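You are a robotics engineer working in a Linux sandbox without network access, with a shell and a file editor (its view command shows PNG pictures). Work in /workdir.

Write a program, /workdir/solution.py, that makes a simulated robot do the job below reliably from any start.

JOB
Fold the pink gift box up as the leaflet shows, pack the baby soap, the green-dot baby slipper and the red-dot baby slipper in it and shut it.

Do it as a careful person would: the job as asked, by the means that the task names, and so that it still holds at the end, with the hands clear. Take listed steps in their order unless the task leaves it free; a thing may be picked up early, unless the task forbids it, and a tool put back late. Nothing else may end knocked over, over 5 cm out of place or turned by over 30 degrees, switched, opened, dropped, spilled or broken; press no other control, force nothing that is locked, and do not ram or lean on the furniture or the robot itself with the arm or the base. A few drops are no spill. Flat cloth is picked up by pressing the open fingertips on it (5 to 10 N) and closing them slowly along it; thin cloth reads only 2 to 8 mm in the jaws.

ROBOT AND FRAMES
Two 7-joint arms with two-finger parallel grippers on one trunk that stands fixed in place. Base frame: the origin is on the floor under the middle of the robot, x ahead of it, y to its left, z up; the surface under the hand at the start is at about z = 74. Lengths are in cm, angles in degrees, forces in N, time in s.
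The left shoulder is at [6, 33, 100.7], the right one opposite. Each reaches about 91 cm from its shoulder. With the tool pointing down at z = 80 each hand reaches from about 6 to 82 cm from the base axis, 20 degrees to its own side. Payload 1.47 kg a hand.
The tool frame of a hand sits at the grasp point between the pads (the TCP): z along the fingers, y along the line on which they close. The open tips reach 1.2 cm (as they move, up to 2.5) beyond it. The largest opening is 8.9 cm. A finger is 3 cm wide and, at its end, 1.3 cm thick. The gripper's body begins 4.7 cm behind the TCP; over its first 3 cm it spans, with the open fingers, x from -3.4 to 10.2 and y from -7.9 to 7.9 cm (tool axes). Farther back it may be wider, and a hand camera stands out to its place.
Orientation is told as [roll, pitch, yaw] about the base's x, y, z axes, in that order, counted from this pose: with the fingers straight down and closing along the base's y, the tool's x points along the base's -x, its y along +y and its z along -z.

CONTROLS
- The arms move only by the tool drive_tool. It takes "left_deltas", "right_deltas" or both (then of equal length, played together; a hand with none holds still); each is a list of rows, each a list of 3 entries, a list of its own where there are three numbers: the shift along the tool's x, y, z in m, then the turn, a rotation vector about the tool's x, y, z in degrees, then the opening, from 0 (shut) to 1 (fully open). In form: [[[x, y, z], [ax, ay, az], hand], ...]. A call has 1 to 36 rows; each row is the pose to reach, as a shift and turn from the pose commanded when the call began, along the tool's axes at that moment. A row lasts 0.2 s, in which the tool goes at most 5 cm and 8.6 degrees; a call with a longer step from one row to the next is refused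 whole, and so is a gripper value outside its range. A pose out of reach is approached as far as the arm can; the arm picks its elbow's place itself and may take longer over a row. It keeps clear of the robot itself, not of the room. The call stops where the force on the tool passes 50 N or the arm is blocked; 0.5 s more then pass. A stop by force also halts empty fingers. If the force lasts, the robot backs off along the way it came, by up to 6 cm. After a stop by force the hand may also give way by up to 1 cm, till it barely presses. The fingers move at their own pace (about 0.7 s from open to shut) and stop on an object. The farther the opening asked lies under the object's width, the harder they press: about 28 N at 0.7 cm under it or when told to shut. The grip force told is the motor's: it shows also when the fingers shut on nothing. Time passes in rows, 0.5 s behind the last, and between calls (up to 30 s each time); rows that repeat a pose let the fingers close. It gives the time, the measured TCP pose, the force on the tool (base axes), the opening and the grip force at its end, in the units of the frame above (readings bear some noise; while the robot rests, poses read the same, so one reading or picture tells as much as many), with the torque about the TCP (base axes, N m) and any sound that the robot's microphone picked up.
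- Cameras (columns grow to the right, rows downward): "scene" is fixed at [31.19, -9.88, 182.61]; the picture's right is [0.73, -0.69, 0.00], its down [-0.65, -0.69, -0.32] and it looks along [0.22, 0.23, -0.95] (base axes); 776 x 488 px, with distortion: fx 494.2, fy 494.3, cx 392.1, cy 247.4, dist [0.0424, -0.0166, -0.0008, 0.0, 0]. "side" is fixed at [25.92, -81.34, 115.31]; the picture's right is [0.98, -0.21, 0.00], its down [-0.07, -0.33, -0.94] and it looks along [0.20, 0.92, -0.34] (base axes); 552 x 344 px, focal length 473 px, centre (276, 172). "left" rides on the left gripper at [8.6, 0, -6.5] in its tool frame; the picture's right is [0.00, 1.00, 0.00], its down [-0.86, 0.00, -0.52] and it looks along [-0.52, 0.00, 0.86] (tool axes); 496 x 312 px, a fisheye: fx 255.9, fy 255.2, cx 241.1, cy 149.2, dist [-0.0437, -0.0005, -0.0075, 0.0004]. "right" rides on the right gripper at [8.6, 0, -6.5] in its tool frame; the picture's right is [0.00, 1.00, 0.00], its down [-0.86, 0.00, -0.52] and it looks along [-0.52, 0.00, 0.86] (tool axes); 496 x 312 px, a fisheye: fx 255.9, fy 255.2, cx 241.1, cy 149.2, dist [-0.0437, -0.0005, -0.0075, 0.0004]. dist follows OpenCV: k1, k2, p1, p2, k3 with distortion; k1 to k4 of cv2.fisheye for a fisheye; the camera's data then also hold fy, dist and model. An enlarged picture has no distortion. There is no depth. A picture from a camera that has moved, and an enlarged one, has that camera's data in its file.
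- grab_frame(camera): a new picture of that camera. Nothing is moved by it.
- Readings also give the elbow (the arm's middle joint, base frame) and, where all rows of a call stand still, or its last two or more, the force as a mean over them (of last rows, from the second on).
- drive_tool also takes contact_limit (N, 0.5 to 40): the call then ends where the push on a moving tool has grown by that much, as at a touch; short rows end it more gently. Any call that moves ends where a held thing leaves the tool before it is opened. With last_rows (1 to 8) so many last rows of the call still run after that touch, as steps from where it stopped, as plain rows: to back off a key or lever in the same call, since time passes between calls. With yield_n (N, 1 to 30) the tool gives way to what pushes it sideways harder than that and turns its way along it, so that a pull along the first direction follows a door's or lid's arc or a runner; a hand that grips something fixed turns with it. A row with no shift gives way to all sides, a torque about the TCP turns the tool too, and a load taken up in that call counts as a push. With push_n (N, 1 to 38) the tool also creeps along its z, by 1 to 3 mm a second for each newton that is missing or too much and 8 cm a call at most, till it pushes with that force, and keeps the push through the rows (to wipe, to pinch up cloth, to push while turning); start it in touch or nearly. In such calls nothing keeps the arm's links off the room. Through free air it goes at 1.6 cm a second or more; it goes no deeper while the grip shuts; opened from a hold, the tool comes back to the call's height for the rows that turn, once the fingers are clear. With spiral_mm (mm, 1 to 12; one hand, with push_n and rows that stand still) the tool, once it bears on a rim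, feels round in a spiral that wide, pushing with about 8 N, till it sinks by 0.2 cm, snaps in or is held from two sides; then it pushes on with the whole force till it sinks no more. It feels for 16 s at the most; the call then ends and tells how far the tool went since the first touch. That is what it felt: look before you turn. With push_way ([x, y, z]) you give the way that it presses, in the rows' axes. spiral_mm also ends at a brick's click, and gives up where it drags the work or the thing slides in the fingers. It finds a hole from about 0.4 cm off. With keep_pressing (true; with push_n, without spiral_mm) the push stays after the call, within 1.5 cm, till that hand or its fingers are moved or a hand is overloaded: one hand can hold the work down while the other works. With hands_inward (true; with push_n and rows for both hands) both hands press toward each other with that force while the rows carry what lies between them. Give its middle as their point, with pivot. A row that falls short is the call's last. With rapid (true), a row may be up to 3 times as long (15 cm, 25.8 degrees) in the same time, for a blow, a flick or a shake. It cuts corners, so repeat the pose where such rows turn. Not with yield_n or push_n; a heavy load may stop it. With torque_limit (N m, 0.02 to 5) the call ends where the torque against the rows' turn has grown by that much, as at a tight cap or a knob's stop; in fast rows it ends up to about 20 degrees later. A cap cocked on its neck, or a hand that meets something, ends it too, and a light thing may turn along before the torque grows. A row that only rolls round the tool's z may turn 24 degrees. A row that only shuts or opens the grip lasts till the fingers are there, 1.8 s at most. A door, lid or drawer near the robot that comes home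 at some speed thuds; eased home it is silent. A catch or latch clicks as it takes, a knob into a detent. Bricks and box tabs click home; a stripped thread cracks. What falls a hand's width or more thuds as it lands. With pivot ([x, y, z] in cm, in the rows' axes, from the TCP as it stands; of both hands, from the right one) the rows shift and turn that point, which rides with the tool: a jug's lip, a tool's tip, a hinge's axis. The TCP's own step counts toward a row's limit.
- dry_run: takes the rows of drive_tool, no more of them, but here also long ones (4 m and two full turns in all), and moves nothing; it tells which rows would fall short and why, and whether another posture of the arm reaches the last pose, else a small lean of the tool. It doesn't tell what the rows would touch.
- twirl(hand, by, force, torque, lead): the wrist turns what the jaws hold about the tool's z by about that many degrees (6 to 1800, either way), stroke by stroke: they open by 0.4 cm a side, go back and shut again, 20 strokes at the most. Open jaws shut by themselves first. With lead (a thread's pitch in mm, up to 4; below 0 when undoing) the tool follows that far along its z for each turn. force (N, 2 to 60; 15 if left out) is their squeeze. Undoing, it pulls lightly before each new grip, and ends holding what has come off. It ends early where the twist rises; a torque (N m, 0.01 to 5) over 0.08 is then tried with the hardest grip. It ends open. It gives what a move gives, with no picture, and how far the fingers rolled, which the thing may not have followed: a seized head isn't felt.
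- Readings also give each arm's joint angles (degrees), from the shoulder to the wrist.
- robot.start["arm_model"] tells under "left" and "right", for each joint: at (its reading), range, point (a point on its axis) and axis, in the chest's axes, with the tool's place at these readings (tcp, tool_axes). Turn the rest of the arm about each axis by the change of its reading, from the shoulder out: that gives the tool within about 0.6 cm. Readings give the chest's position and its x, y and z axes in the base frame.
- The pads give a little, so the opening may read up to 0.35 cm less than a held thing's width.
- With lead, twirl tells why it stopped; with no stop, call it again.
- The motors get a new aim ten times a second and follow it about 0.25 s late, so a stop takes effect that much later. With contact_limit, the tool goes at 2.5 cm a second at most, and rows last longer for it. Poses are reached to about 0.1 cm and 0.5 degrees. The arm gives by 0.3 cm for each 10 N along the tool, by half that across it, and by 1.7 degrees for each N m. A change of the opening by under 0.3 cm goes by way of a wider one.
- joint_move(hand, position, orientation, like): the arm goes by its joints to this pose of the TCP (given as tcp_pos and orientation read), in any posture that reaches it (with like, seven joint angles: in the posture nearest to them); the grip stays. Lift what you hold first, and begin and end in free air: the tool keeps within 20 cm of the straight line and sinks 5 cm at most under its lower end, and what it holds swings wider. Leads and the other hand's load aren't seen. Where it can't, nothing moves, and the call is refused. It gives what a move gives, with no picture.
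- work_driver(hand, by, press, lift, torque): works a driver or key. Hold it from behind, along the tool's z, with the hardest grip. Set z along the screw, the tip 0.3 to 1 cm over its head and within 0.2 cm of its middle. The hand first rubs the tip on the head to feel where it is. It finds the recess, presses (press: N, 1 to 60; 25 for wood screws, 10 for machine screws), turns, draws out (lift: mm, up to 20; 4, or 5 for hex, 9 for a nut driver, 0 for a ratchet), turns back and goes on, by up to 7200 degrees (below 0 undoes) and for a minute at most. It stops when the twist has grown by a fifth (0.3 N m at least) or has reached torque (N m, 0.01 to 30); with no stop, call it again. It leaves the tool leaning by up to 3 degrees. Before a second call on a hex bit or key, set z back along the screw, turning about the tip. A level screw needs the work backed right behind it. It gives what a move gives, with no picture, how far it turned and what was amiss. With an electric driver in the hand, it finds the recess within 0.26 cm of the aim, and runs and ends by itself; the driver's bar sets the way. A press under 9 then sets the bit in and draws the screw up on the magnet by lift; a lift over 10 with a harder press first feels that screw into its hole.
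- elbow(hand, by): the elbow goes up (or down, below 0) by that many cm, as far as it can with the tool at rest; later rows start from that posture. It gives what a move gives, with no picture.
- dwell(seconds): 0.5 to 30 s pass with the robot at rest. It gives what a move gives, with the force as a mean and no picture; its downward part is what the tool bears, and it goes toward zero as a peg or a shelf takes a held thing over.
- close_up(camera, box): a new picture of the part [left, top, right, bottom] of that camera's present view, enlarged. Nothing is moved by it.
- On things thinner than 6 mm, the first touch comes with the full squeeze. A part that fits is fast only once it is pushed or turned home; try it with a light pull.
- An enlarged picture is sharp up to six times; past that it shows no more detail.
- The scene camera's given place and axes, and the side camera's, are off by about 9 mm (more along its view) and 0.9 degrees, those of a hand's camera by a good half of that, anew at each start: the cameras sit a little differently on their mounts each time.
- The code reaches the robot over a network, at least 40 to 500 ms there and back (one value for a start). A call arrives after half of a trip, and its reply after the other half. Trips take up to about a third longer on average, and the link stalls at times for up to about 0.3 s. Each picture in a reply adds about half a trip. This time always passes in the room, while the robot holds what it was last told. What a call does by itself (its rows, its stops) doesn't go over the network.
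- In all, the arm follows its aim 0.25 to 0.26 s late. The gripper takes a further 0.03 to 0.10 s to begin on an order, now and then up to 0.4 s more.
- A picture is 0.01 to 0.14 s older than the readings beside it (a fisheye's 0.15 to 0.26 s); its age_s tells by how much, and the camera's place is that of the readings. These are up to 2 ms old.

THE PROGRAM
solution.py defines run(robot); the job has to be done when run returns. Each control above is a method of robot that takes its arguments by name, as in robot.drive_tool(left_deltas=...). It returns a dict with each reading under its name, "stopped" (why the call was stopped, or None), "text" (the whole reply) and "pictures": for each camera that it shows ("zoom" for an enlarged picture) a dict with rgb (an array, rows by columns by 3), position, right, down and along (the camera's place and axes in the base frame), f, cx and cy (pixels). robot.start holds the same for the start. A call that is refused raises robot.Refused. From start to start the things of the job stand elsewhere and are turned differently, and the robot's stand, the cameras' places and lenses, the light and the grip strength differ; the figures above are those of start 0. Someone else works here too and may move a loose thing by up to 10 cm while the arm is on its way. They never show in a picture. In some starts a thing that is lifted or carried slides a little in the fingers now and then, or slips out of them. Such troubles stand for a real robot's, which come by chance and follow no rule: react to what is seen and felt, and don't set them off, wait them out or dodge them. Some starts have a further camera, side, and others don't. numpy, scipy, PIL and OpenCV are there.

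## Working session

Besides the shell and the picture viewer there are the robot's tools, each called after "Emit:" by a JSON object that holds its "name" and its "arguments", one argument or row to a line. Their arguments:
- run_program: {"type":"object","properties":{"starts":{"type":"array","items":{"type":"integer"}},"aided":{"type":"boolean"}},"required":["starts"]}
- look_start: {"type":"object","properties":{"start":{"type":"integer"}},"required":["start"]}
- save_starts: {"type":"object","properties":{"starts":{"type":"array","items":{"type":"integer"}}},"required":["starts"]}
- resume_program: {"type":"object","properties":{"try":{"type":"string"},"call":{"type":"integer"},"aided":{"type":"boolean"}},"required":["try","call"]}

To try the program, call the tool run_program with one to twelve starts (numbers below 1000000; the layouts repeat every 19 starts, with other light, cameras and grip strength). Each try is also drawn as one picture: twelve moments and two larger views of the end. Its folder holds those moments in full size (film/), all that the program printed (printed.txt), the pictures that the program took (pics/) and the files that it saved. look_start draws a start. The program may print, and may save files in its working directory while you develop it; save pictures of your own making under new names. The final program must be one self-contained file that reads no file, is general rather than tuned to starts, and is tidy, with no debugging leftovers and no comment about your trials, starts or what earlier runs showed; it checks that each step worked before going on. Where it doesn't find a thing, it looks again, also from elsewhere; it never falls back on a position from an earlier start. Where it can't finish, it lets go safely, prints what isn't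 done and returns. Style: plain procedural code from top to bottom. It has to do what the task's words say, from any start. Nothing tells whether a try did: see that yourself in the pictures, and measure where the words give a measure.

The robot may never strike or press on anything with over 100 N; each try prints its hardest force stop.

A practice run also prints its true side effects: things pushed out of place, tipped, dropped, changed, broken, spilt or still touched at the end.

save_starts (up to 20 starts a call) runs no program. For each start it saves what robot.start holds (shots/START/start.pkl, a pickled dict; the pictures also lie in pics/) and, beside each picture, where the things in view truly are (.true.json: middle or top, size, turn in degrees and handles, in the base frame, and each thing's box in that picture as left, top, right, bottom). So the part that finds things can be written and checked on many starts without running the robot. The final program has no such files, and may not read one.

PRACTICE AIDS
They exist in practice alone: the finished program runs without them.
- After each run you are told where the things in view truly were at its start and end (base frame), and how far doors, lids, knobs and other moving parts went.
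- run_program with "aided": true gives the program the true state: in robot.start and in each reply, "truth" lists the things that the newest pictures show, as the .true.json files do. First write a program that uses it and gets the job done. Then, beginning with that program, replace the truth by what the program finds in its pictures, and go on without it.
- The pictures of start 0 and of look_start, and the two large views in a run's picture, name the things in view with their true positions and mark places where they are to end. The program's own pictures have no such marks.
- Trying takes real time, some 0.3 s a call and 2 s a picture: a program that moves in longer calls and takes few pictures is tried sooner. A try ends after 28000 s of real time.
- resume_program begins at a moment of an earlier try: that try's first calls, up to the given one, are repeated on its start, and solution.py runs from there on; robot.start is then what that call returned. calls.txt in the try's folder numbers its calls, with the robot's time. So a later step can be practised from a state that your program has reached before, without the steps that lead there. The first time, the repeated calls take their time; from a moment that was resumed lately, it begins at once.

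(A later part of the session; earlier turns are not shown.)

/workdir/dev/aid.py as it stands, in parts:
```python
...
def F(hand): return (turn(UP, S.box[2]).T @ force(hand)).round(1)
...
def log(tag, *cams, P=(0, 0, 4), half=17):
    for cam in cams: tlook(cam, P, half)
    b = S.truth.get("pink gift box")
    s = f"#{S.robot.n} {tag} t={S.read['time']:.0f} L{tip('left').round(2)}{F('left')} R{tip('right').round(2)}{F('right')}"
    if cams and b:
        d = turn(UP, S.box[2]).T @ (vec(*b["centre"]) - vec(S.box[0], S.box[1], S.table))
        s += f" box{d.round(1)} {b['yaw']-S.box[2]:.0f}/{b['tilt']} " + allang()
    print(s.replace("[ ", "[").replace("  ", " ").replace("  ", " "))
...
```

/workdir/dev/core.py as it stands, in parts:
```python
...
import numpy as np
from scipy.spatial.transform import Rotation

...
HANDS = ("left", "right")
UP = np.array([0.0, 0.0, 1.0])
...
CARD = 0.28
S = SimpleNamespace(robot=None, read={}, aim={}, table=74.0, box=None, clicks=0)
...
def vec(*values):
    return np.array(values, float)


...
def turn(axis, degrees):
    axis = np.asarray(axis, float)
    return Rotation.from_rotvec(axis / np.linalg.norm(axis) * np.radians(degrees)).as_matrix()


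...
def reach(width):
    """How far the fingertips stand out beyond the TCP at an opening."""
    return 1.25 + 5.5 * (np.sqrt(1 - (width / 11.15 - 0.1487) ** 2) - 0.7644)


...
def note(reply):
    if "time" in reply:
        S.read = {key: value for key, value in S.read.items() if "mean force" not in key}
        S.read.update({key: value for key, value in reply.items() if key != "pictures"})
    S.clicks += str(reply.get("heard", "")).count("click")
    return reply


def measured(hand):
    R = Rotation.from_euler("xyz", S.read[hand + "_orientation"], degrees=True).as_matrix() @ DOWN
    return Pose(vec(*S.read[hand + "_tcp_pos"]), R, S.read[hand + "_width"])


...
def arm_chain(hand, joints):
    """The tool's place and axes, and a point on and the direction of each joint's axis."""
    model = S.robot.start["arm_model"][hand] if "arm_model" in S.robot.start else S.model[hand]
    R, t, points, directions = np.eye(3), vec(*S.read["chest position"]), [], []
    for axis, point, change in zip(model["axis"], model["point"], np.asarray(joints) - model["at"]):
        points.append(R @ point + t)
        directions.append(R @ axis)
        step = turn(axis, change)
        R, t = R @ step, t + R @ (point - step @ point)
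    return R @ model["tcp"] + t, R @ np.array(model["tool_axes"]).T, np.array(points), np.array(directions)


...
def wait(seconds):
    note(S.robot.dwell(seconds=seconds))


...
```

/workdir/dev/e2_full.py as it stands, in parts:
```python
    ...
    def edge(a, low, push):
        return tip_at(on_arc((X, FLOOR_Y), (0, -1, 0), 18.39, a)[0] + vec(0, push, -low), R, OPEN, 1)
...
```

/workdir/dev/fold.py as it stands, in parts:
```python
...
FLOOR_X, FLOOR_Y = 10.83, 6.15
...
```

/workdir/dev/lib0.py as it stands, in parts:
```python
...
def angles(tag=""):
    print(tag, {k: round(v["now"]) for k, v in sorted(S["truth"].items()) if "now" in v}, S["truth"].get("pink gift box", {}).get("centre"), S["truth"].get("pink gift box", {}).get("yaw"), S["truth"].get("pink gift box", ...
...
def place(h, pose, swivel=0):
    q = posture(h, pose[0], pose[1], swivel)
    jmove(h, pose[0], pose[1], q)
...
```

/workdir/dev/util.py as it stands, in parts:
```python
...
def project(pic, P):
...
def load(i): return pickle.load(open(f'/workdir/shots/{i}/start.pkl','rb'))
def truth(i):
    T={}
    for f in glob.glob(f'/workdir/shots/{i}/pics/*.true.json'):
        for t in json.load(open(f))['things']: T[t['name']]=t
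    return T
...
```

View /workdir/v.png

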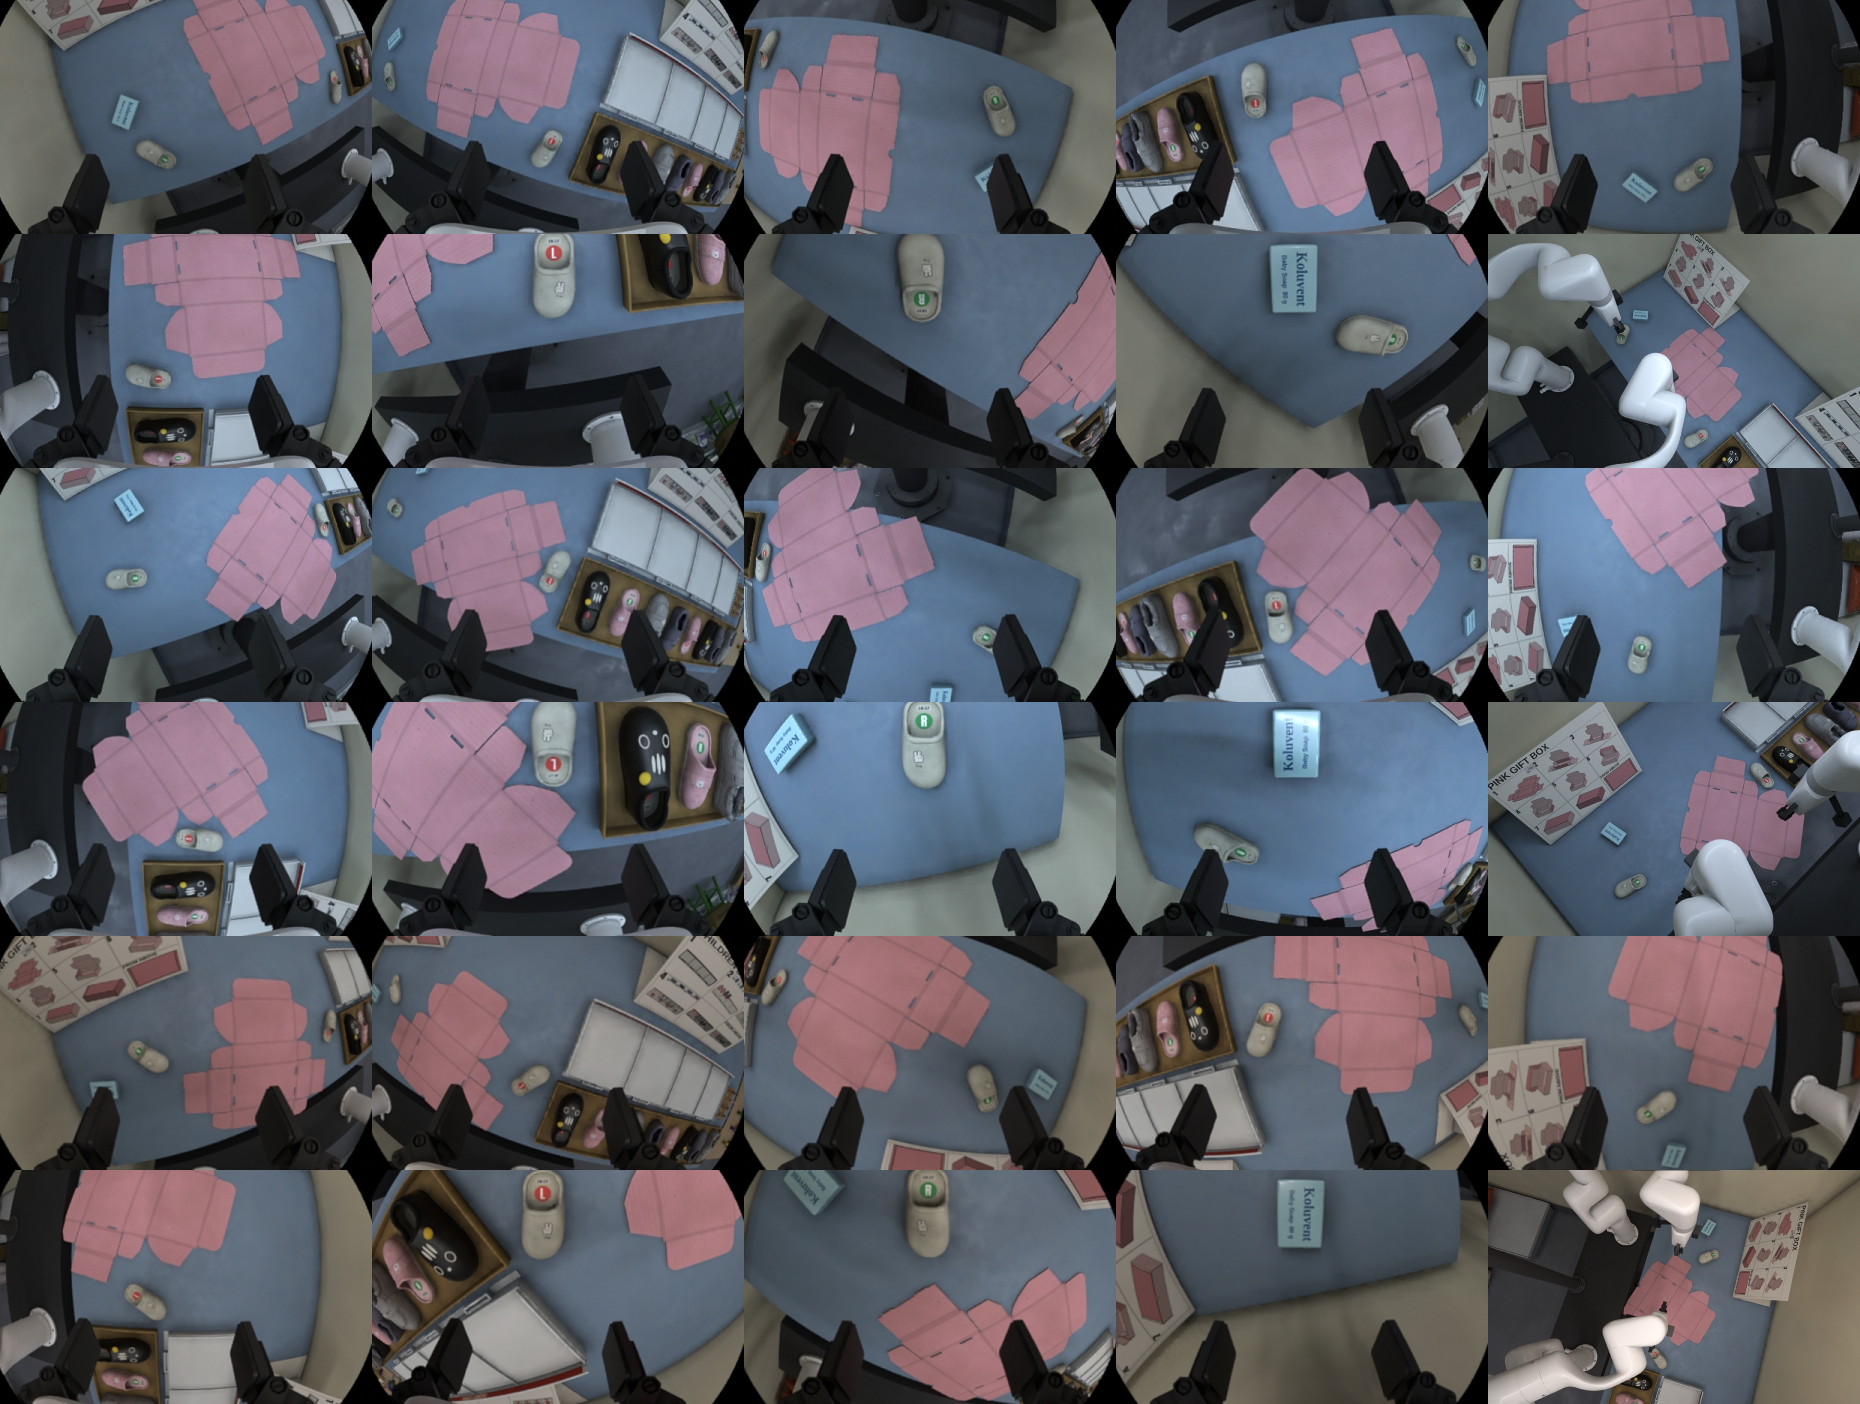

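Emit:
{"name": "save_starts", "arguments": {
  "starts": [40,41,42,43,44,45,46,47,48,49,50,51,52,53,54,55,56,57,58,59]
}}

```text
shots/40: start.pkl, pics/000_scene.true.json, pics/000_right.true.json, pics/000_left.true.json, pics/000_side.true.json
shots/41: start.pkl, pics/000_scene.true.json, pics/000_right.true.json, pics/000_left.true.json, pics/000_side.true.json
shots/42: start.pkl, pics/000_scene.true.json, pics/000_right.true.json, pics/000_left.true.json, pics/000_side.true.json
shots/43: start.pkl, pics/000_scene.true.json, pics/000_right.true.json, pics/000_left.true.json, pics/000_side.true.json
shots/44: start.pkl, pics/000_scene.true.json, pics/000_right.true.json, pics/000_left.true.json, pics/000_side.true.json
shots/45: start.pkl, pics/000_scene.true.json, pics/000_right.true.json, pics/000_left.true.json, pics/000_side.true.json
shots/46: start.pkl, pics/000_scene.true.json, pics/000_right.true.json, pics/000_left.true.json, pics/000_side.true.json
shots/47: start.pkl, pics/000_scene.true.json, pics/000_right.true.json, pics/000_left.true.json, pics/000_side.true.json
shots/48: start.pkl, pics/000_scene.true.json, pics/000_right.true.json, pics/000_left.true.json, pics/000_side.true.json
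shots/49: start.pkl, pics/000_scene.true.json, pics/000_right.true.json, pics/000_left.true.json, pics/000_side.true.json
shots/50: start.pkl, pics/000_scene.true.json, pics/000_right.true.json, pics/000_left.true.json, pics/000_side.true.json
shots/51: start.pkl, pics/000_scene.true.json, pics/000_right.true.json, pics/000_left.true.json, pics/000_side.true.json
shots/52: start.pkl, pics/000_scene.true.json, pics/000_right.true.json, pics/000_left.true.json, pics/000_side.true.json
shots/53: start.pkl, pics/000_scene.true.json, pics/000_right.true.json, pics/000_left.true.json, pics/000_side.true.json
shots/54: start.pkl, pics/000_scene.true.json, pics/000_right.true.json, pics/000_left.true.json, pics/000_side.true.json
shots/55: start.pkl, pics/000_scene.true.json, pics/000_right.true.json, pics/000_left.true.json, pics/000_side.true.json
shots/56: start.pkl, pics/000_scene.true.json, pics/000_right.true.json, pics/000_left.true.json, pics/000_side.true.json
shots/57: start.pkl, pics/000_scene.true.json, pics/000_right.true.json, pics/000_left.true.json, pics/000_side.true.json
shots/58: start.pkl, pics/000_scene.true.json, pics/000_right.true.json, pics/000_left.true.json, pics/000_side.true.json
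shots/59: start.pkl, pics/000_scene.true.json, pics/000_right.true.json, pics/000_left.true.json, pics/000_side.true.json
```

```bash
cd /workdir/dev; cat > t4.py <<'EOF'
from util import *
import os
np.set_printoptions(precision=2,suppress=True,linewidth=200)
def rot(a): a=np.radians(a); return np.array([[np.cos(a),-np.sin(a)],[np.sin(a),np.cos(a)]])
def feat(rgb): l=np.log(rgb.astype(float)+4); return np.stack([l[...,0]-l[...,1],l[...,2]-l[...,1],l[...,1]],-1)
def samp(pic,t,loc,z):
    P=np.array(loc,float)@rot(t['yaw']).T+t['centre'][:2]; uv=project(pic,np.c_[P,np.full(len(P),74+z)])
    k=(uv[:,0]>40)&(uv[:,0]<455)&(uv[:,1]>3)&(uv[:,1]<200)
    if k.mean()<0.5: return None
    uv=uv[k].astype(int); return np.median(feat(cv2.GaussianBlur(pic['rgb'],(0,0),0.7)[uv[:,1],uv[:,0]]),0)
g=lambda xs,ys:[(x,y) for x in xs for y in ys]
def row(pic,T):
    b=T['pink gift box']; F=feat(cv2.blur(pic['rgb'],(5,5))); d=(F[...,1]-F[...,0])[(F[...,2]>3.6)]
    m=(F[...,2]>3.6)&(F[...,1]-F[...,0]>np.percentile(d,93)-0.15); tab=np.median(F[m],0)
    out={'table':tab,'pink':samp(pic,b,g(range(-9,10,3),range(-10,24,3)),0.3)}
    for n in T:
        if n.endswith('baby slipper') and 'dot' in n:
            out[n[:3]+'toe']=samp(pic,T[n],g((-1,0,1),(-3.5,-2.5,-1.5)),2.6)
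        if n=='baby soap': out['soap']=samp(pic,T[n],g((-3,-2,2,3),(-1.7,1.7)),2.4)
    return {k:(v if k=='table' else v-tab) for k,v in out.items() if v is not None}
R=[]
for k in (19,22,36):
    D=pickle.load(open(f'/workdir/runs/066_start{k}/survey.pkl','rb'))
    for h in ('left','right'):
        print(k,h,*[row(v[2],D['truth'])['table'] for v in D['views'] if v[1]==h])
    R+=[row(v[2],D['truth']) for v in D['views']]
for i in sorted(map(int,os.listdir('/workdir/shots'))):
    s=load(i); T=truth(i)
    for h in ('left','right'): R.append(row(s['pictures'][h],T))
for k in ('table','pink','redtoe','gretoe','soap'):
    A=np.array([r[k] for r in R if k in r]); print(k,len(A),*[np.percentile(A,p,axis=0) for p in (0,10,50,90,100)])
EOF
python3 t4.py
```

```text
19 left [-0.19  0.17  4.57] [-0.19  0.17  4.64] [-0.19  0.17  4.56] [-0.19  0.17  4.62] [-0.2   0.17  4.55]
19 right [-0.23  0.21  4.65] [-0.23  0.21  4.74] [-0.23  0.22  4.74] [-0.23  0.22  4.72]
22 left [-0.25  0.22  4.8 ] [-0.26  0.22  4.76] [-0.26  0.23  4.9 ] [-0.25  0.22  4.87] [-0.25  0.22  4.75]
22 right [-0.24  0.22  4.73] [-0.24  0.22  4.72] [-0.25  0.22  4.8 ] [-0.22  0.21  4.61]
36 left [-0.12  0.11  4.52] [-0.12  0.11  4.6 ] [-0.12  0.11  4.6 ] [-0.12  0.11  4.56] [-0.13  0.11  4.47]
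36 right [-0.12  0.12  4.6 ] [-0.12  0.12  4.67] [-0.12  0.12  4.68] [-0.12  0.12  4.66]
table 105 [-0.28  0.09  4.3 ] [-0.24  0.12  4.47] [-0.2   0.19  4.65] [-0.14  0.22  4.83] [-0.12  0.25  4.93]
pink 95 [ 0.45 -0.08  0.04] [ 0.46 -0.08  0.1 ] [ 0.47 -0.08  0.18] [ 0.49 -0.07  0.24] [ 0.5  -0.07  0.29]
redtoe 45 [ 0.14 -0.23  0.17] [ 0.16 -0.22  0.24] [ 0.16 -0.21  0.38] [ 0.17 -0.2   0.44] [ 0.17 -0.19  0.58]
gretoe 50 [ 0.14 -0.25 -0.08] [ 0.16 -0.24  0.08] [ 0.16 -0.22  0.28] [ 0.17 -0.21  0.34] [ 0.17 -0.19  0.4 ]
soap 68 [-0.09 -0.11 -0.01] [-0.07 -0.1   0.17] [-0.05 -0.09  0.4 ] [-0.03 -0.06  0.52] [-0.02 -0.01  0.56]
```

```bash
cd /workdir/dev; sed -i 's/^from scipy.spatial.transform import Rotation/from scipy.optimize import least_squares\nfrom scipy.spatial.transform import Rotation/; s/^S = SimpleNamespace(.*/S = SimpleNamespace(robot=None, read={}, aim={}, table=74.0, box=None, clicks=0, tint={}, mount={hand: np.zeros(6) for hand in HANDS})/' core.py
cat > see.py <<'EOF'


View = namedtuple("View", "hand tint clear position axes focal centre dist")
CELL = 0.5
GRID = np.stack(np.meshgrid(np.arange(0, 100, CELL), np.arange(-65, 70, CELL), indexing="ij"), -1)

# Log ratios red/green and blue/green, less those of the table, and how far off they may be.
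COLOURS = {"table": (0, 0, 0.14), "pink": (0.47, -0.08, 0.42), "cream": (0.16, -0.21, 0.26), "soap": (-0.06, -0.11, 0.12),
           "red": (1.1, -0.25, 0.8), "green": (-0.6, -0.55, 0.8)}


def ring(corners, z=0.0):
    """Points along a closed outline, about half a centimetre apart."""
    corners = np.array(corners, float)
    edges = [np.linspace(a, b, 2 + int(np.linalg.norm(b - a) / 0.5))[:-1] for a, b in zip(corners, np.roll(corners, -1, 0))]
    points = np.concatenate(edges)
    return np.c_[points, np.full(len(points), z)]


def both_halves(half):
    return list(half) + [(-x, y) for x, y in half[::-1]]


def blank_panels():
    """For each panel of the flat blank: the panel it hangs on, a point on their crease, its axis and the outline."""
    panels = {"front": ("floor", (0, -FLOOR_Y), (-1, 0), both_halves([(10.5, -12.24), (10.5, -FLOOR_Y)])),
              "back": ("floor", (0, FLOOR_Y), (1, 0), both_halves([(10.5, FLOOR_Y), (10.5, 12.24)])),
              "lid": ("back", (0, 12.24), (1, 0), both_halves([(9.7, 12.24), (9.7, 24.2)])),
              "tuck": ("lid", (0, 24.2), (1, 0), both_halves([(9.25, 24.2), (9.25, 27.6), (8.6, 29.0), (7.1, 29.66)]))}
    ear = [(10.5, 6.47), (15.65, 6.47), (16, 6.85), (16, 10.4), (13.6, 11.8), (10.5, 12.03)]
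    wing = [(9.7, 12.4), (10.8, 12.65), (12, 13.4), (13.1, 14.5), (14.1, 16), (14.9, 17.5), (14.9, 21.7), (9.7, 23.5)]
    for side in (1, -1):
        for name, parent, outline in (("back ear", "back", ear), ("front ear", "front", [(x, -y) for x, y in ear]), ("wing", "lid", wing),
                                      ("outer", "floor", [(FLOOR_X, -6.28), (16.92, -6.28), (16.92, 6.28), (FLOOR_X, 6.28)]),
                                      ("top", ("outer", side), [(16.92, -5.85), (17.6, -5.85), (17.6, 5.85), (16.92, 5.85)]),
                                      ("inner", ("top", side), [(17.6, -5.85), (23.5, -5.55), (23.5, 5.55), (17.6, 5.85)])):
            panels[name, side] = (parent, (side * outline[0][0], 0), (0, -side), [(side * x, y) for x, y in outline])
    return panels


def box_faces(folds=None):
    """The outlines of the box's panels in its frame, with the creases folded by the given angles."""
    frames = {"floor": (np.eye(3), vec(0, 0, CARD / 2))}
    outlines = {"floor": both_halves([(FLOOR_X, -FLOOR_Y), (FLOOR_X, FLOOR_Y)])}
    for name, (parent, crease, axis, outline) in blank_panels().items():
        R, t = frames[parent]
        fold, crease = turn((*axis, 0), (folds or {}).get(name, 0)), vec(*crease, 0)
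        frames[name], outlines[name] = (R @ fold, t + R @ (crease - fold @ crease)), outline
    skins = (-CARD / 2, CARD / 2) if folds else (CARD / 2,)
    return [ring(outlines[name], z) @ R.T + t for name, (R, t) in frames.items() for z in skins]


def placed(points, place, lift=0.0):
    """Points of a thing that lies on the table at (x, y, heading), in the base frame."""
    return points @ turn(UP, place[2]).T + (place[0], place[1], S.table + lift)


def project(view, points, mount=None):
    """Where points in the base frame show in a fisheye picture."""
    mount = S.mount[view.hand] if mount is None else mount
    local = ((points - view.position) @ view.axes - mount[:3]) @ Rotation.from_rotvec(mount[3:], degrees=True).as_matrix()
    radius = np.hypot(local[..., 0], local[..., 1]) + 1e-9
    angle = np.arctan2(radius, local[..., 2])
    bent = angle * np.polyval([*view.dist[::-1], 1], np.minimum(angle, 1.3) ** 2)
    return local[..., :2] * (bent / radius)[..., None] * view.focal + view.centre


def sample(image, pixels):
    pixels = np.asarray(pixels, np.float32).reshape(len(pixels), -1, 2)
    return cv2.remap(image.astype(np.float32), pixels, None, cv2.INTER_LINEAR)


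def shadow(shape, outlines):
    """The pixels that lie within any of some outlines."""
    mask = np.zeros(shape[:2], np.uint8)
    for outline in outlines:
        cv2.fillPoly(mask, [np.round(outline * 16).astype(np.int32)], 1, shift=4)
    return mask


def view_of(hand, picture):
    """A hand camera's picture as colours relative to the table's, with the fingers and the dark corners masked."""
    logs = np.log(cv2.GaussianBlur(picture["rgb"].astype(np.float32), (0, 0), 0.8) + 4)
    tint = np.dstack([logs[..., 0] - logs[..., 1], logs[..., 2] - logs[..., 1], logs[..., 1]])
    if hand not in S.tint:
        smooth = cv2.blur(tint, (5, 5))[tint[..., 2] > 3.6]
        blueness = smooth[:, 1] - smooth[:, 0]
        S.tint[hand] = np.median(smooth[blueness > np.percentile(blueness, 93) - 0.12], axis=0)
    view = View(hand, tint - S.tint[hand], None, vec(*picture["position"]), np.array([picture[key] for key in ("right", "down", "along")]).T,
                vec(picture["f"], picture["fy"]), vec(picture["cx"], picture["cy"]) - 0.5, vec(*picture["dist"]))
    p, R, width = measured(hand)
    finger = np.array([(x, width / 2 + y, z) for x in (-1.8, 1.8) for y, z in
                       ((-0.2, reach(width) + 0.25), (1.5, reach(width) + 0.25), (-0.2, -2), (4.2, -3), (-0.9, -5), (5, -5))])
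    hulls = [cv2.convexHull(project(view, finger * (1, side, 1) @ R.T + p).astype(np.float32))[:, 0] for side in (-1, 1)]
    rows, columns = np.indices(tint.shape[:2])
    clear = (shadow(tint.shape, hulls) == 0) & (rows < 0.93 * len(tint)) & (np.hypot(columns - view.centre[0], rows - view.centre[1]) < 0.97 * view.focal[0])
    return view._replace(clear=clear)


def look(hand):
    wait(0.5)
    return view_of(hand, note(S.robot.grab_frame(camera=hand))["pictures"][hand])


def likeness(view, colour):
    """For each pixel, from 0 to 1, how much it has a colour."""
    u, v, spread = COLOURS[colour]
    return np.clip(1 - np.hypot(view.tint[..., 0] - u, view.tint[..., 1] - v) / spread, 0, 1) * (view.tint[..., 2] > -1.3)


def edges_seen(view, image, faces, place, lift, span):
    """Points on a thing's silhouette, with the normal there and the place across it at which its colour ends."""
    outlines = [project(view, placed(face, place, lift)) for face in faces]
    normals = []
    for outline in outlines:
        along = np.roll(outline, -1, 0) - np.roll(outline, 1, 0)
        sense = np.sign(cv2.contourArea(outline.astype(np.float32), True))
        normals.append(sense * along[:, ::-1] * (1, -1) / (np.linalg.norm(along, axis=1, keepdims=True) + 1e-9))
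    points, pixels, normals = np.concatenate(faces), np.concatenate(outlines), np.concatenate(normals)
    steps = np.arange(-span - 3, span + 3.1, 0.5)
    lines = pixels[:, None] + steps[:, None] * normals[:, None]
    outside = sample(shadow(image.shape, outlines), lines)[:, (steps > 1.2) & (steps < 4.2)].max(1) < 0.3
    keep = outside & (sample(view.clear, lines).min(1) > 0.99)
    if not keep.any():
        return np.zeros((0, 3)), np.zeros((0, 2)), np.zeros(0), 0
    profile = np.clip(2 * sample(image, lines[keep]) - 0.5, 0, 1)
    windows = np.lib.stride_tricks.sliding_window_view(profile, 13, axis=1)
    drop = windows[..., :6].mean(-1) - windows[..., 7:].mean(-1)
    best = (drop - 0.1 * np.abs(steps[6:-6]) / span).argmax(1)
    found = drop[np.arange(len(best)), best] > 0.45
    across = (pixels * normals).sum(1)[keep] + steps[6:-6][best]
    return points[keep][found], normals[keep][found], across[found], keep.sum()


def fit(views, faces, colour, place, spans=(12, 6, 3, 3), lift=0.0, calibrate=False):
    """Move a thing till its silhouette lies on the edges in the pictures. Gives its place and the share of edge that matches."""
    images = [likeness(view, colour) for view in views]
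    values = np.r_[place, S.mount["left"], S.mount["right"]][:15 if calibrate else 3]
    for span in spans:
        edges = [edges_seen(view, image, faces, values[:3], lift, span) for view, image in zip(views, images)]
        if sum(len(edge[0]) for edge in edges) < 15:
            return tuple(place), 0.0

        def misses(values):
            mounts = dict(zip(HANDS, values[3:].reshape(-1, 6)))
            return np.concatenate([(project(view, placed(points, values[:3], lift), mounts.get(view.hand)) * normals).sum(1) - across
                                   for view, (points, normals, across, _) in zip(views, edges)])

        values = least_squares(lambda values: np.r_[misses(values), values[3:], 0.05 * (values[:3] - place)], values, loss="cauchy", f_scale=span / 4).x
        S.mount.update(zip(HANDS, values[3:].reshape(-1, 6)))
    return tuple(values[:3]), (np.abs(misses(values)) < 2).sum() / sum(edge[3] for edge in edges)


def chart(views, height):
    """Maps of the table's area at a height: how much each cell has each colour, by the cameras that see it most steeply."""
    points = np.dstack([GRID, np.full(GRID.shape[:2], S.table + height)])
    maps, total = dict.fromkeys(COLOURS, 0.0), 1e-3
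    for view in views:
        pixels, ray = project(view, points), view.position - points
        weight = (sample(view.clear, pixels) > 0.99) * (ray[..., 2] / np.linalg.norm(ray, axis=-1)) ** 8
        total = total + weight
        for colour in COLOURS:
            maps[colour] = maps[colour] + weight * np.clip(2 * sample(likeness(view, colour), pixels) - 0.5, 0, 1)
    return {colour: (values / total).astype(np.float32) for colour, values in maps.items()}


def stamp(faces, heading, margin=0.0, size=81):
    """The cells that a thing covers, round its own origin."""
    outlines = [(face @ turn(UP, heading).T)[:, 1::-1] / CELL + size // 2 for face in faces]
    return grown(shadow((size, size), outlines), margin)


def grown(mask, margin):
    return cv2.distanceTransform((mask == 0).astype(np.uint8), cv2.DIST_L2, 5) * CELL <= margin


def cover(image, cells):
    """For each place on the map, the mean of a map over a stamp that is set down there."""
    return cv2.filter2D(image.astype(np.float32), -1, cells.astype(np.float32) / cells.sum(), borderType=cv2.BORDER_CONSTANT)


def best_place(score, step):
    """The place and heading with the highest score, from a function that gives a map for each heading."""
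    found = []
    for heading in range(-180, 180, step):
        values = score(heading)
        found.append((values.max(), (*GRID[np.unravel_index(values.argmax(), values.shape)], heading)))
    return max(found)[::-1]


def search_blank(views):
    pink, faces = chart(views, CARD)["pink"], box_faces()
    return best_place(lambda heading: cover(pink, stamp(faces, heading, 0, 141))
                      - cover(pink, stamp(faces, heading, 3, 141) & ~stamp(faces, heading, 0, 141)), 5)
EOF
cat > off.py <<'EOF'
import sys,time,pickle,glob
sys.path.insert(0,'/workdir/dev')
from util import montage, loadpic, Image
def log(*a,**k): pass
for f in ('core','see','fold','pack','place'): exec(compile(open(f'/workdir/dev/{f}.py').read(),f,'exec'))
np.set_printoptions(precision=2,suppress=True,linewidth=200)
def survey_data(path):
    D=pickle.load(open(path,'rb')); S.tint.clear(); S.mount={h:np.zeros(6) for h in HANDS}; V=[]
    for tag,hand,pic,read in D['views']:
        S.read=read; V.append((tag,view_of(hand,pic),pic['rgb']))
    return D,V
def tplace(t,off=0): return vec(*t['centre'][:2],t['yaw']+off)
def derr(a,b,m=360): d=np.array(a)-b; d[2]=(d[2]+m/2)%m-m/2; return d
SURVEYS=sorted(glob.glob('/workdir/runs/*/survey.pkl'))
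EOF
cat > t5.py <<'EOF'
from off import *
for p in SURVEYS:
    D,V=survey_data(p); views=[v for t,v,_ in V if len(t)==1]; tr=tplace(D['truth']['pink gift box'])
    t0=time.time(); pl,sc=search_blank(views); t1=time.time()
    pl2,q=fit(views,box_faces(),'pink',pl,calibrate=True); t2=time.time()
    print(p[14:26],derr(pl,tr),round(sc,2),derr(pl2,tr),round(q,2),S.mount['left'],S.mount['right'],round(t1-t0,1),round(t2-t1,1))
    print('     single',*[derr(fit([v],box_faces(),'pink',vec(*pl2)+(1,-1,2))[0],pl2) for v in views])
EOF
python3 t5.py
```

```text
056_start12/ [-0.4  0.3 -2. ] 0.86 [0.   0.16 0.34] 0.99 [-0.46  0.32  0.13  0.25  0.16 -0.16] [ 0.56 -0.15  1.62  0.3   0.04 -0.11] 2.6 0.3
     single [-0.    0.1  -0.06] [ 0.05 -0.14  0.12] [-0.02  0.06  0.01] [-0.   -0.07  0.05]
056_start17/ [ 0.  -0.4  1. ] 0.86 [ 0.02 -0.01 -0.11] 1.0 [ 0.85 -0.1   1.17  0.08 -0.41  0.3 ] [-0.59 -0.61  0.02 -0.09  0.11 -0.34] 2.7 0.3
     single [ 0.01  0.05 -0.03] [-0.   -0.04 -0.03] [-0.    0.01  0.05] [-0.01 -0.02 -0.03]
056_start2/s [-0.1 -0.3 -1. ] 0.83 [-0.09 -0.04 -0.56] 0.98 [ 0.73  0.39  0.66 -0.06 -0.64  0.42] [-0.2  -0.27  0.11  0.56 -0.41  0.45] 2.6 0.3
     single [ 0.    0.04 -0.09] [-0.02 -0.05  0.14] [ 0.    0.04 -0.03] [-0.01 -0.06  0.01]
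056_start3/s [0.1 0.  1. ] 0.89 [-0.16  0.08  0.51] 0.99 [ 0.46 -0.33  0.39  0.72  0.28  0.08] [-0.06  0.01  0.69  0.13 -0.61 -0.08] 2.6 0.3
     single [-0.01  0.07 -0.11] [ 0.03 -0.09  0.08] [-0.03  0.06  0.03] [ 0.02 -0.06 -0.09]
066_start19/ [ 0.3 -0.2 -1. ] 0.93 [-0.11 -0.08 -0.38] 0.99 [ 0.34 -0.46  0.08 -0.47 -0.05  0.49] [ 0.15  0.3  -0.41 -0.2  -0.42 -0.07] 2.7 0.5
     single [0.01 0.03 0.04] [ 0.03 -0.05  0.08] [-0.05  0.07 -0.04] [-0.1  -0.02  0.21] [ 0.08  0.   -0.12] [ 0.01 -0.04 -0.02]
066_start22/ [-0.4  0.   1. ] 0.95 [-0.18 -0.02  0.22] 0.98 [0.13 0.4  0.46 0.56 0.06 0.25] [-0.12  0.5   0.32  0.73  0.25 -0.16] 2.7 0.6
     single [ 0.    0.09 -0.03] [ 0.1  -0.16  0.02] [-0.06  0.09  0.07] [-0.01 -0.08 -0.04] [-0.04  0.04 -0.09] [-0.01 -0.03 -0.04]
066_start36/ [ 0.  -0.4  1. ] 0.87 [ 0.17  0.06 -0.15] 0.97 [-0.52 -0.04  0.35  0.16  0.57 -0.03] [ 1.29 -0.23 -0.22  0.17 -0.11  0.14] 2.7 0.5
     single [0.06 0.11 0.07] [ 0.03 -0.11 -0.04] [-0.01  0.04  0.05] [-0.04 -0.05 -0.05] [-0.04  0.07 -0.15] [-0.08 -0.13  0.23]
```

```bash
cd /workdir/dev; wc -l *.py; cat core.py
```

```text
    76 aid.py
   231 core.py
    19 e1.py
    29 e10.py
    12 e11.py
    24 e12.py
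     9 e13.py
    23 e14.py
    13 e2.py
    42 e2_full.py
    13 e3.py
    12 e4.py
    23 e5.py
     8 e6.py
    19 e7.py
    16 e8.py
    23 e9.py
   304 fold.py
   242 fold_old.py
    19 g1.py
    22 g2.py
     8 g3.py
    12 g4.py
     8 g5.py
    17 g6.py
   101 geo.py
    18 lay.py
   180 lib0.py
    46 lib1.py
    11 mk.py
     1 model.py
    14 off.py
    71 pack.py
    39 place.py
   194 see.py
    13 show.py
    20 t1.py
     7 t2.py
     7 t3.py
    31 t4.py
     7 t5.py
    35 util.py
  2019 total
from collections import namedtuple
from types import SimpleNamespace

import cv2
import numpy as np
from scipy.optimize import least_squares
from scipy.spatial.transform import Rotation

Pose = namedtuple("Pose", "p R width")
HANDS = ("left", "right")
UP = np.array([0.0, 0.0, 1.0])
DOWN = np.diag([-1.0, 1.0, -1.0])
OPEN = 8.9
CARD = 0.28
S = SimpleNamespace(robot=None, read={}, aim={}, table=74.0, box=None, clicks=0, tint={}, mount={hand: np.zeros(6) for hand in HANDS})


class Trouble(Exception):
    """A step of the job did not work."""


def vec(*values):
    return np.array(values, float)


def cs(degrees):
    return np.cos(np.radians(degrees)), np.sin(np.radians(degrees))


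def turn(axis, degrees):
    axis = np.asarray(axis, float)
    return Rotation.from_rotvec(axis / np.linalg.norm(axis) * np.radians(degrees)).as_matrix()


def axes(camera, lean=0.0, toward=0.0):
    """Tool axes: fingers down, camera at a bearing, then the wrist leant toward another bearing."""
    c, s = cs(camera)
    return turn((-cs(toward)[1], cs(toward)[0], 0), lean) @ np.array([[c, s, 0], [s, -c, 0], [0, 0, -1.0]])


def reach(width):
    """How far the fingertips stand out beyond the TCP at an opening."""
    return 1.25 + 5.5 * (np.sqrt(1 - (width / 11.15 - 0.1487) ** 2) - 0.7644)


def tip_at(point, R, width=0.0, finger=0):
    """Pose with the middle of the tips, or the inner tip edge of one finger (+1 or -1), at a point."""
    return Pose(np.asarray(point, float) - R @ vec(0, finger * width / 2, reach(width)), R, width)


TIP_SHAPE = np.array([(side * (1.1 + 0.45 * cs(a)[0]), y, 0.45 * (cs(a)[1] - 1)) for side in (-1, 1) for y in (0, 0.62)
                      for a in range(0, 91, 15)] + [(side * 0.6, 1.33, -0.8) for side in (-1, 1)])


def touching(point, normal, R, width=0.0, fingers=(-1, 1)):
    """Pose at which the fingertips just touch a face, given by a point on it and its outward normal."""
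    shape = np.concatenate([TIP_SHAPE * (1, f, 1) + (0, f * width / 2, reach(width)) for f in fingers]) @ R.T
    depth = -shape @ np.asarray(normal, float)
    weight = np.exp((depth - depth.max()) / 0.2)
    spot = weight @ shape / weight.sum()
    spot -= np.asarray(normal, float) * (depth.max() + spot @ normal)
    return Pose(np.asarray(point, float) - spot, R, width)


def shifted(pose, x=0.0, y=0.0, z=0.0):
    return Pose(pose.p + (x, y, z), pose.R, pose.width)


def mirrored(pose, side):
    """The pose as it is for side +1, or its mirror image across the box's middle for side -1."""
    return Pose(pose.p * (side, 1, 1), np.diag([side, 1, 1.0]) @ pose.R @ np.diag([1.0, side, 1]), pose.width)


def on_box(pose):
    """A pose given in the box's frame, in the base frame."""
    R = turn(UP, S.box[2])
    return Pose(vec(S.box[0], S.box[1], S.table) + R @ pose.p, R @ pose.R, pose.width)


def note(reply):
    if "time" in reply:
        S.read = {key: value for key, value in S.read.items() if "mean force" not in key}
        S.read.update({key: value for key, value in reply.items() if key != "pictures"})
    S.clicks += str(reply.get("heard", "")).count("click")
    return reply


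def measured(hand):
    R = Rotation.from_euler("xyz", S.read[hand + "_orientation"], degrees=True).as_matrix() @ DOWN
    return Pose(vec(*S.read[hand + "_tcp_pos"]), R, S.read[hand + "_width"])


def force(hand):
    return vec(*S.read.get(hand + "_mean force", S.read[hand + "_contact_force"]))


def angle_between(a, b):
    return np.degrees(Rotation.from_matrix(a.T @ b).magnitude())


def blend(a, b, share):
    rotation = Rotation.from_matrix(a.R.T @ b.R).as_rotvec()
    return Pose(a.p + (b.p - a.p) * share, a.R @ Rotation.from_rotvec(rotation * share).as_matrix(), b.width)


def drive(ways, step=3.5, swing=7.5, rest=0, **options):
    """Lead the hands through lists of poses in the base frame, by at most step cm and swing degrees a row."""
    rows = {hand: [] for hand in ways}
    here = {hand: S.aim[hand] for hand in ways}
    for i in range(max(len(way) for way in ways.values())):
        there = {hand: way[min(i, len(way) - 1)] for hand, way in ways.items()}
        count = max(max(np.linalg.norm(there[h].p - here[h].p) / step, angle_between(here[h].R, there[h].R) / swing) for h in ways)
        count = max(1, int(np.ceil(count - 1e-6)))
        for hand in ways:
            rows[hand] += [blend(here[hand], there[hand], (k + 1) / count) for k in range(count)]
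        here = there
    rows = {hand: way + way[-1:] * rest for hand, way in rows.items()}
    total = len(next(iter(rows.values())))
    for part in np.array_split(np.arange(total), -(-total // 36)):
        deltas = {}
        for hand in ways:
            p, R, _ = S.aim[hand]
            deltas[hand + "_deltas"] = [[(R.T @ (row.p - p) / 100).tolist(), Rotation.from_matrix(R.T @ row.R).as_rotvec(degrees=True).tolist(),
                                         float(np.clip(row.width / OPEN, 0, 1))] for row in (rows[hand][i] for i in part)]
        reply = note(S.robot.drive_tool(**deltas, **options))
        short = [key for key in reply if "out of reach" in key]
        for hand in HANDS:
            if hand in ways:
                S.aim[hand] = rows[hand][part[-1]]
            if (reply["stopped"] and (hand in ways or hand in reply["stopped"])) or any(key.startswith(hand) for key in short):
                S.aim[hand] = measured(hand)._replace(width=S.aim[hand].width)
        if reply["stopped"] or short:
            return reply["stopped"] or reply[short[0]]
    return None


def move(hand, poses, **options):
    """Lead one hand through poses given in the box's frame."""
    go(hand, [on_box(pose) for pose in ([poses] if isinstance(poses, Pose) else poses)], **options)


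def wrapped(degrees):
    return (degrees + 180) % 360 - 180


def bearing_of(vector):
    return np.degrees(np.arctan2(vector[1], vector[0]))


def outward(hand, point):
    """The bearing from the hand's shoulder to a point."""
    return bearing_of(np.asarray(point)[:2] - (6, 33 if hand == "left" else -33))


def glide(hand, pose, **options):
    """Go straight to a pose in the base frame, turning the way round that the wrist allows."""
    here = S.aim[hand]
    start, end = (outward(hand, p) + wrapped(bearing_of(R[:, 0]) - outward(hand, p)) for p, R, _ in (here, pose))
    unturned = pose._replace(R=turn(UP, start - end) @ pose.R)
    way = [blend(here, unturned, share) for share in np.linspace(0, 1, 2 + int(abs(end - start) / 60))[1:]]
    go(hand, [row._replace(R=turn(UP, (end - start) * (i + 1) / len(way)) @ row.R) for i, row in enumerate(way)], **options)


def arm_chain(hand, joints):
    """The tool's place and axes, and a point on and the direction of each joint's axis."""
    model = S.robot.start["arm_model"][hand] if "arm_model" in S.robot.start else S.model[hand]
    R, t, points, directions = np.eye(3), vec(*S.read["chest position"]), [], []
    for axis, point, change in zip(model["axis"], model["point"], np.asarray(joints) - model["at"]):
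        points.append(R @ point + t)
        directions.append(R @ axis)
        step = turn(axis, change)
        R, t = R @ step, t + R @ (point - step @ point)
    return R @ model["tcp"] + t, R @ np.array(model["tool_axes"]).T, np.array(points), np.array(directions)


def posture(hand, pose):
    """Joint angles that reach a pose with the elbow up."""
    side = 1 if hand == "right" else -1
    wrist = pose.p - 22 * pose.R[:, 2] - vec(6, -33 * side, 0)
    limits = vec(170, 112, 170, 178, 170, 172, 170)
    found = []
    for roll in (0, 110, -110):
        joints = vec(side * np.degrees(np.arctan2(wrist[1], wrist[0])), 0, 0, 90, 0, 80, roll)
        for i in range(50):
            p, R, points, directions = arm_chain(hand, joints)
            error = np.r_[pose.p - p, 20 * Rotation.from_matrix(pose.R @ R.T).as_rotvec()]
            J = np.r_[np.cross(directions, p - points).T, 20 * directions.T]
            change = np.degrees(J.T @ np.linalg.solve(J @ J.T + 0.5 * np.eye(6), error))
            if i < 42:
                free = np.linalg.svd(J)[2][-1]
                change -= 0.3 * free * (free @ (vec(0, 0, 1, 0, 0.15, 0, 0) * joints))
            joints = np.clip(joints + change * min(1, 15 / (np.abs(change).max() + 1e-9)), -limits, limits)
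        found.append((100 * np.linalg.norm(error) + np.abs(joints) @ (0, 0, 1, 0, 0.2, 0, 0.1), joints))
    return min(found, key=lambda entry: entry[0])[1]


def wait(seconds):
    note(S.robot.dwell(seconds=seconds))


def swing_to(hand, pose):
    """Go by the joints to a pose in the base frame, with the elbow up."""
    angles = Rotation.from_matrix(pose.R @ DOWN.T).as_euler("xyz", degrees=True)
    reply = note(S.robot.joint_move(hand=hand, position=pose.p.tolist(), orientation=angles.tolist(), like=posture(hand, pose).tolist()))
    S.aim[hand] = (measured(hand) if reply["stopped"] else pose)._replace(width=S.aim[hand].width)
    if reply["stopped"]:
        raise Trouble(f"the {hand} arm was stopped: {reply['stopped']}")


def go(hand, poses, **options):
    """Lead one hand through poses given in the base frame."""
    stopped = drive({hand: poses}, **options)
    if stopped:
        raise Trouble(f"the {hand} hand was stopped: {stopped}")


def bear_down(hand, newtons, first, until=lambda: False):
    """Press straight down from where the hand touches, without pulling sideways."""
    target = shifted(S.aim[hand], z=-first)
    for _ in range(9):
        go(hand, [target], step=0.3, rest=2)
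        push = force(hand)
        if abs(push[2] - newtons) < 2.5 or until():
            return
        target = shifted(target, push[0] / 18, push[1] / 18, np.clip((push[2] - newtons) / 20, -0.5, 0.5))


def press(hand, pose, newtons):
    """Come down on the card at a touching pose and press it to the table."""
    move(hand, [shifted(pose, z=1.0), shifted(pose, z=0.2)], step=1.5)
    bear_down(hand, newtons, 0.2 + newtons / 30)
```

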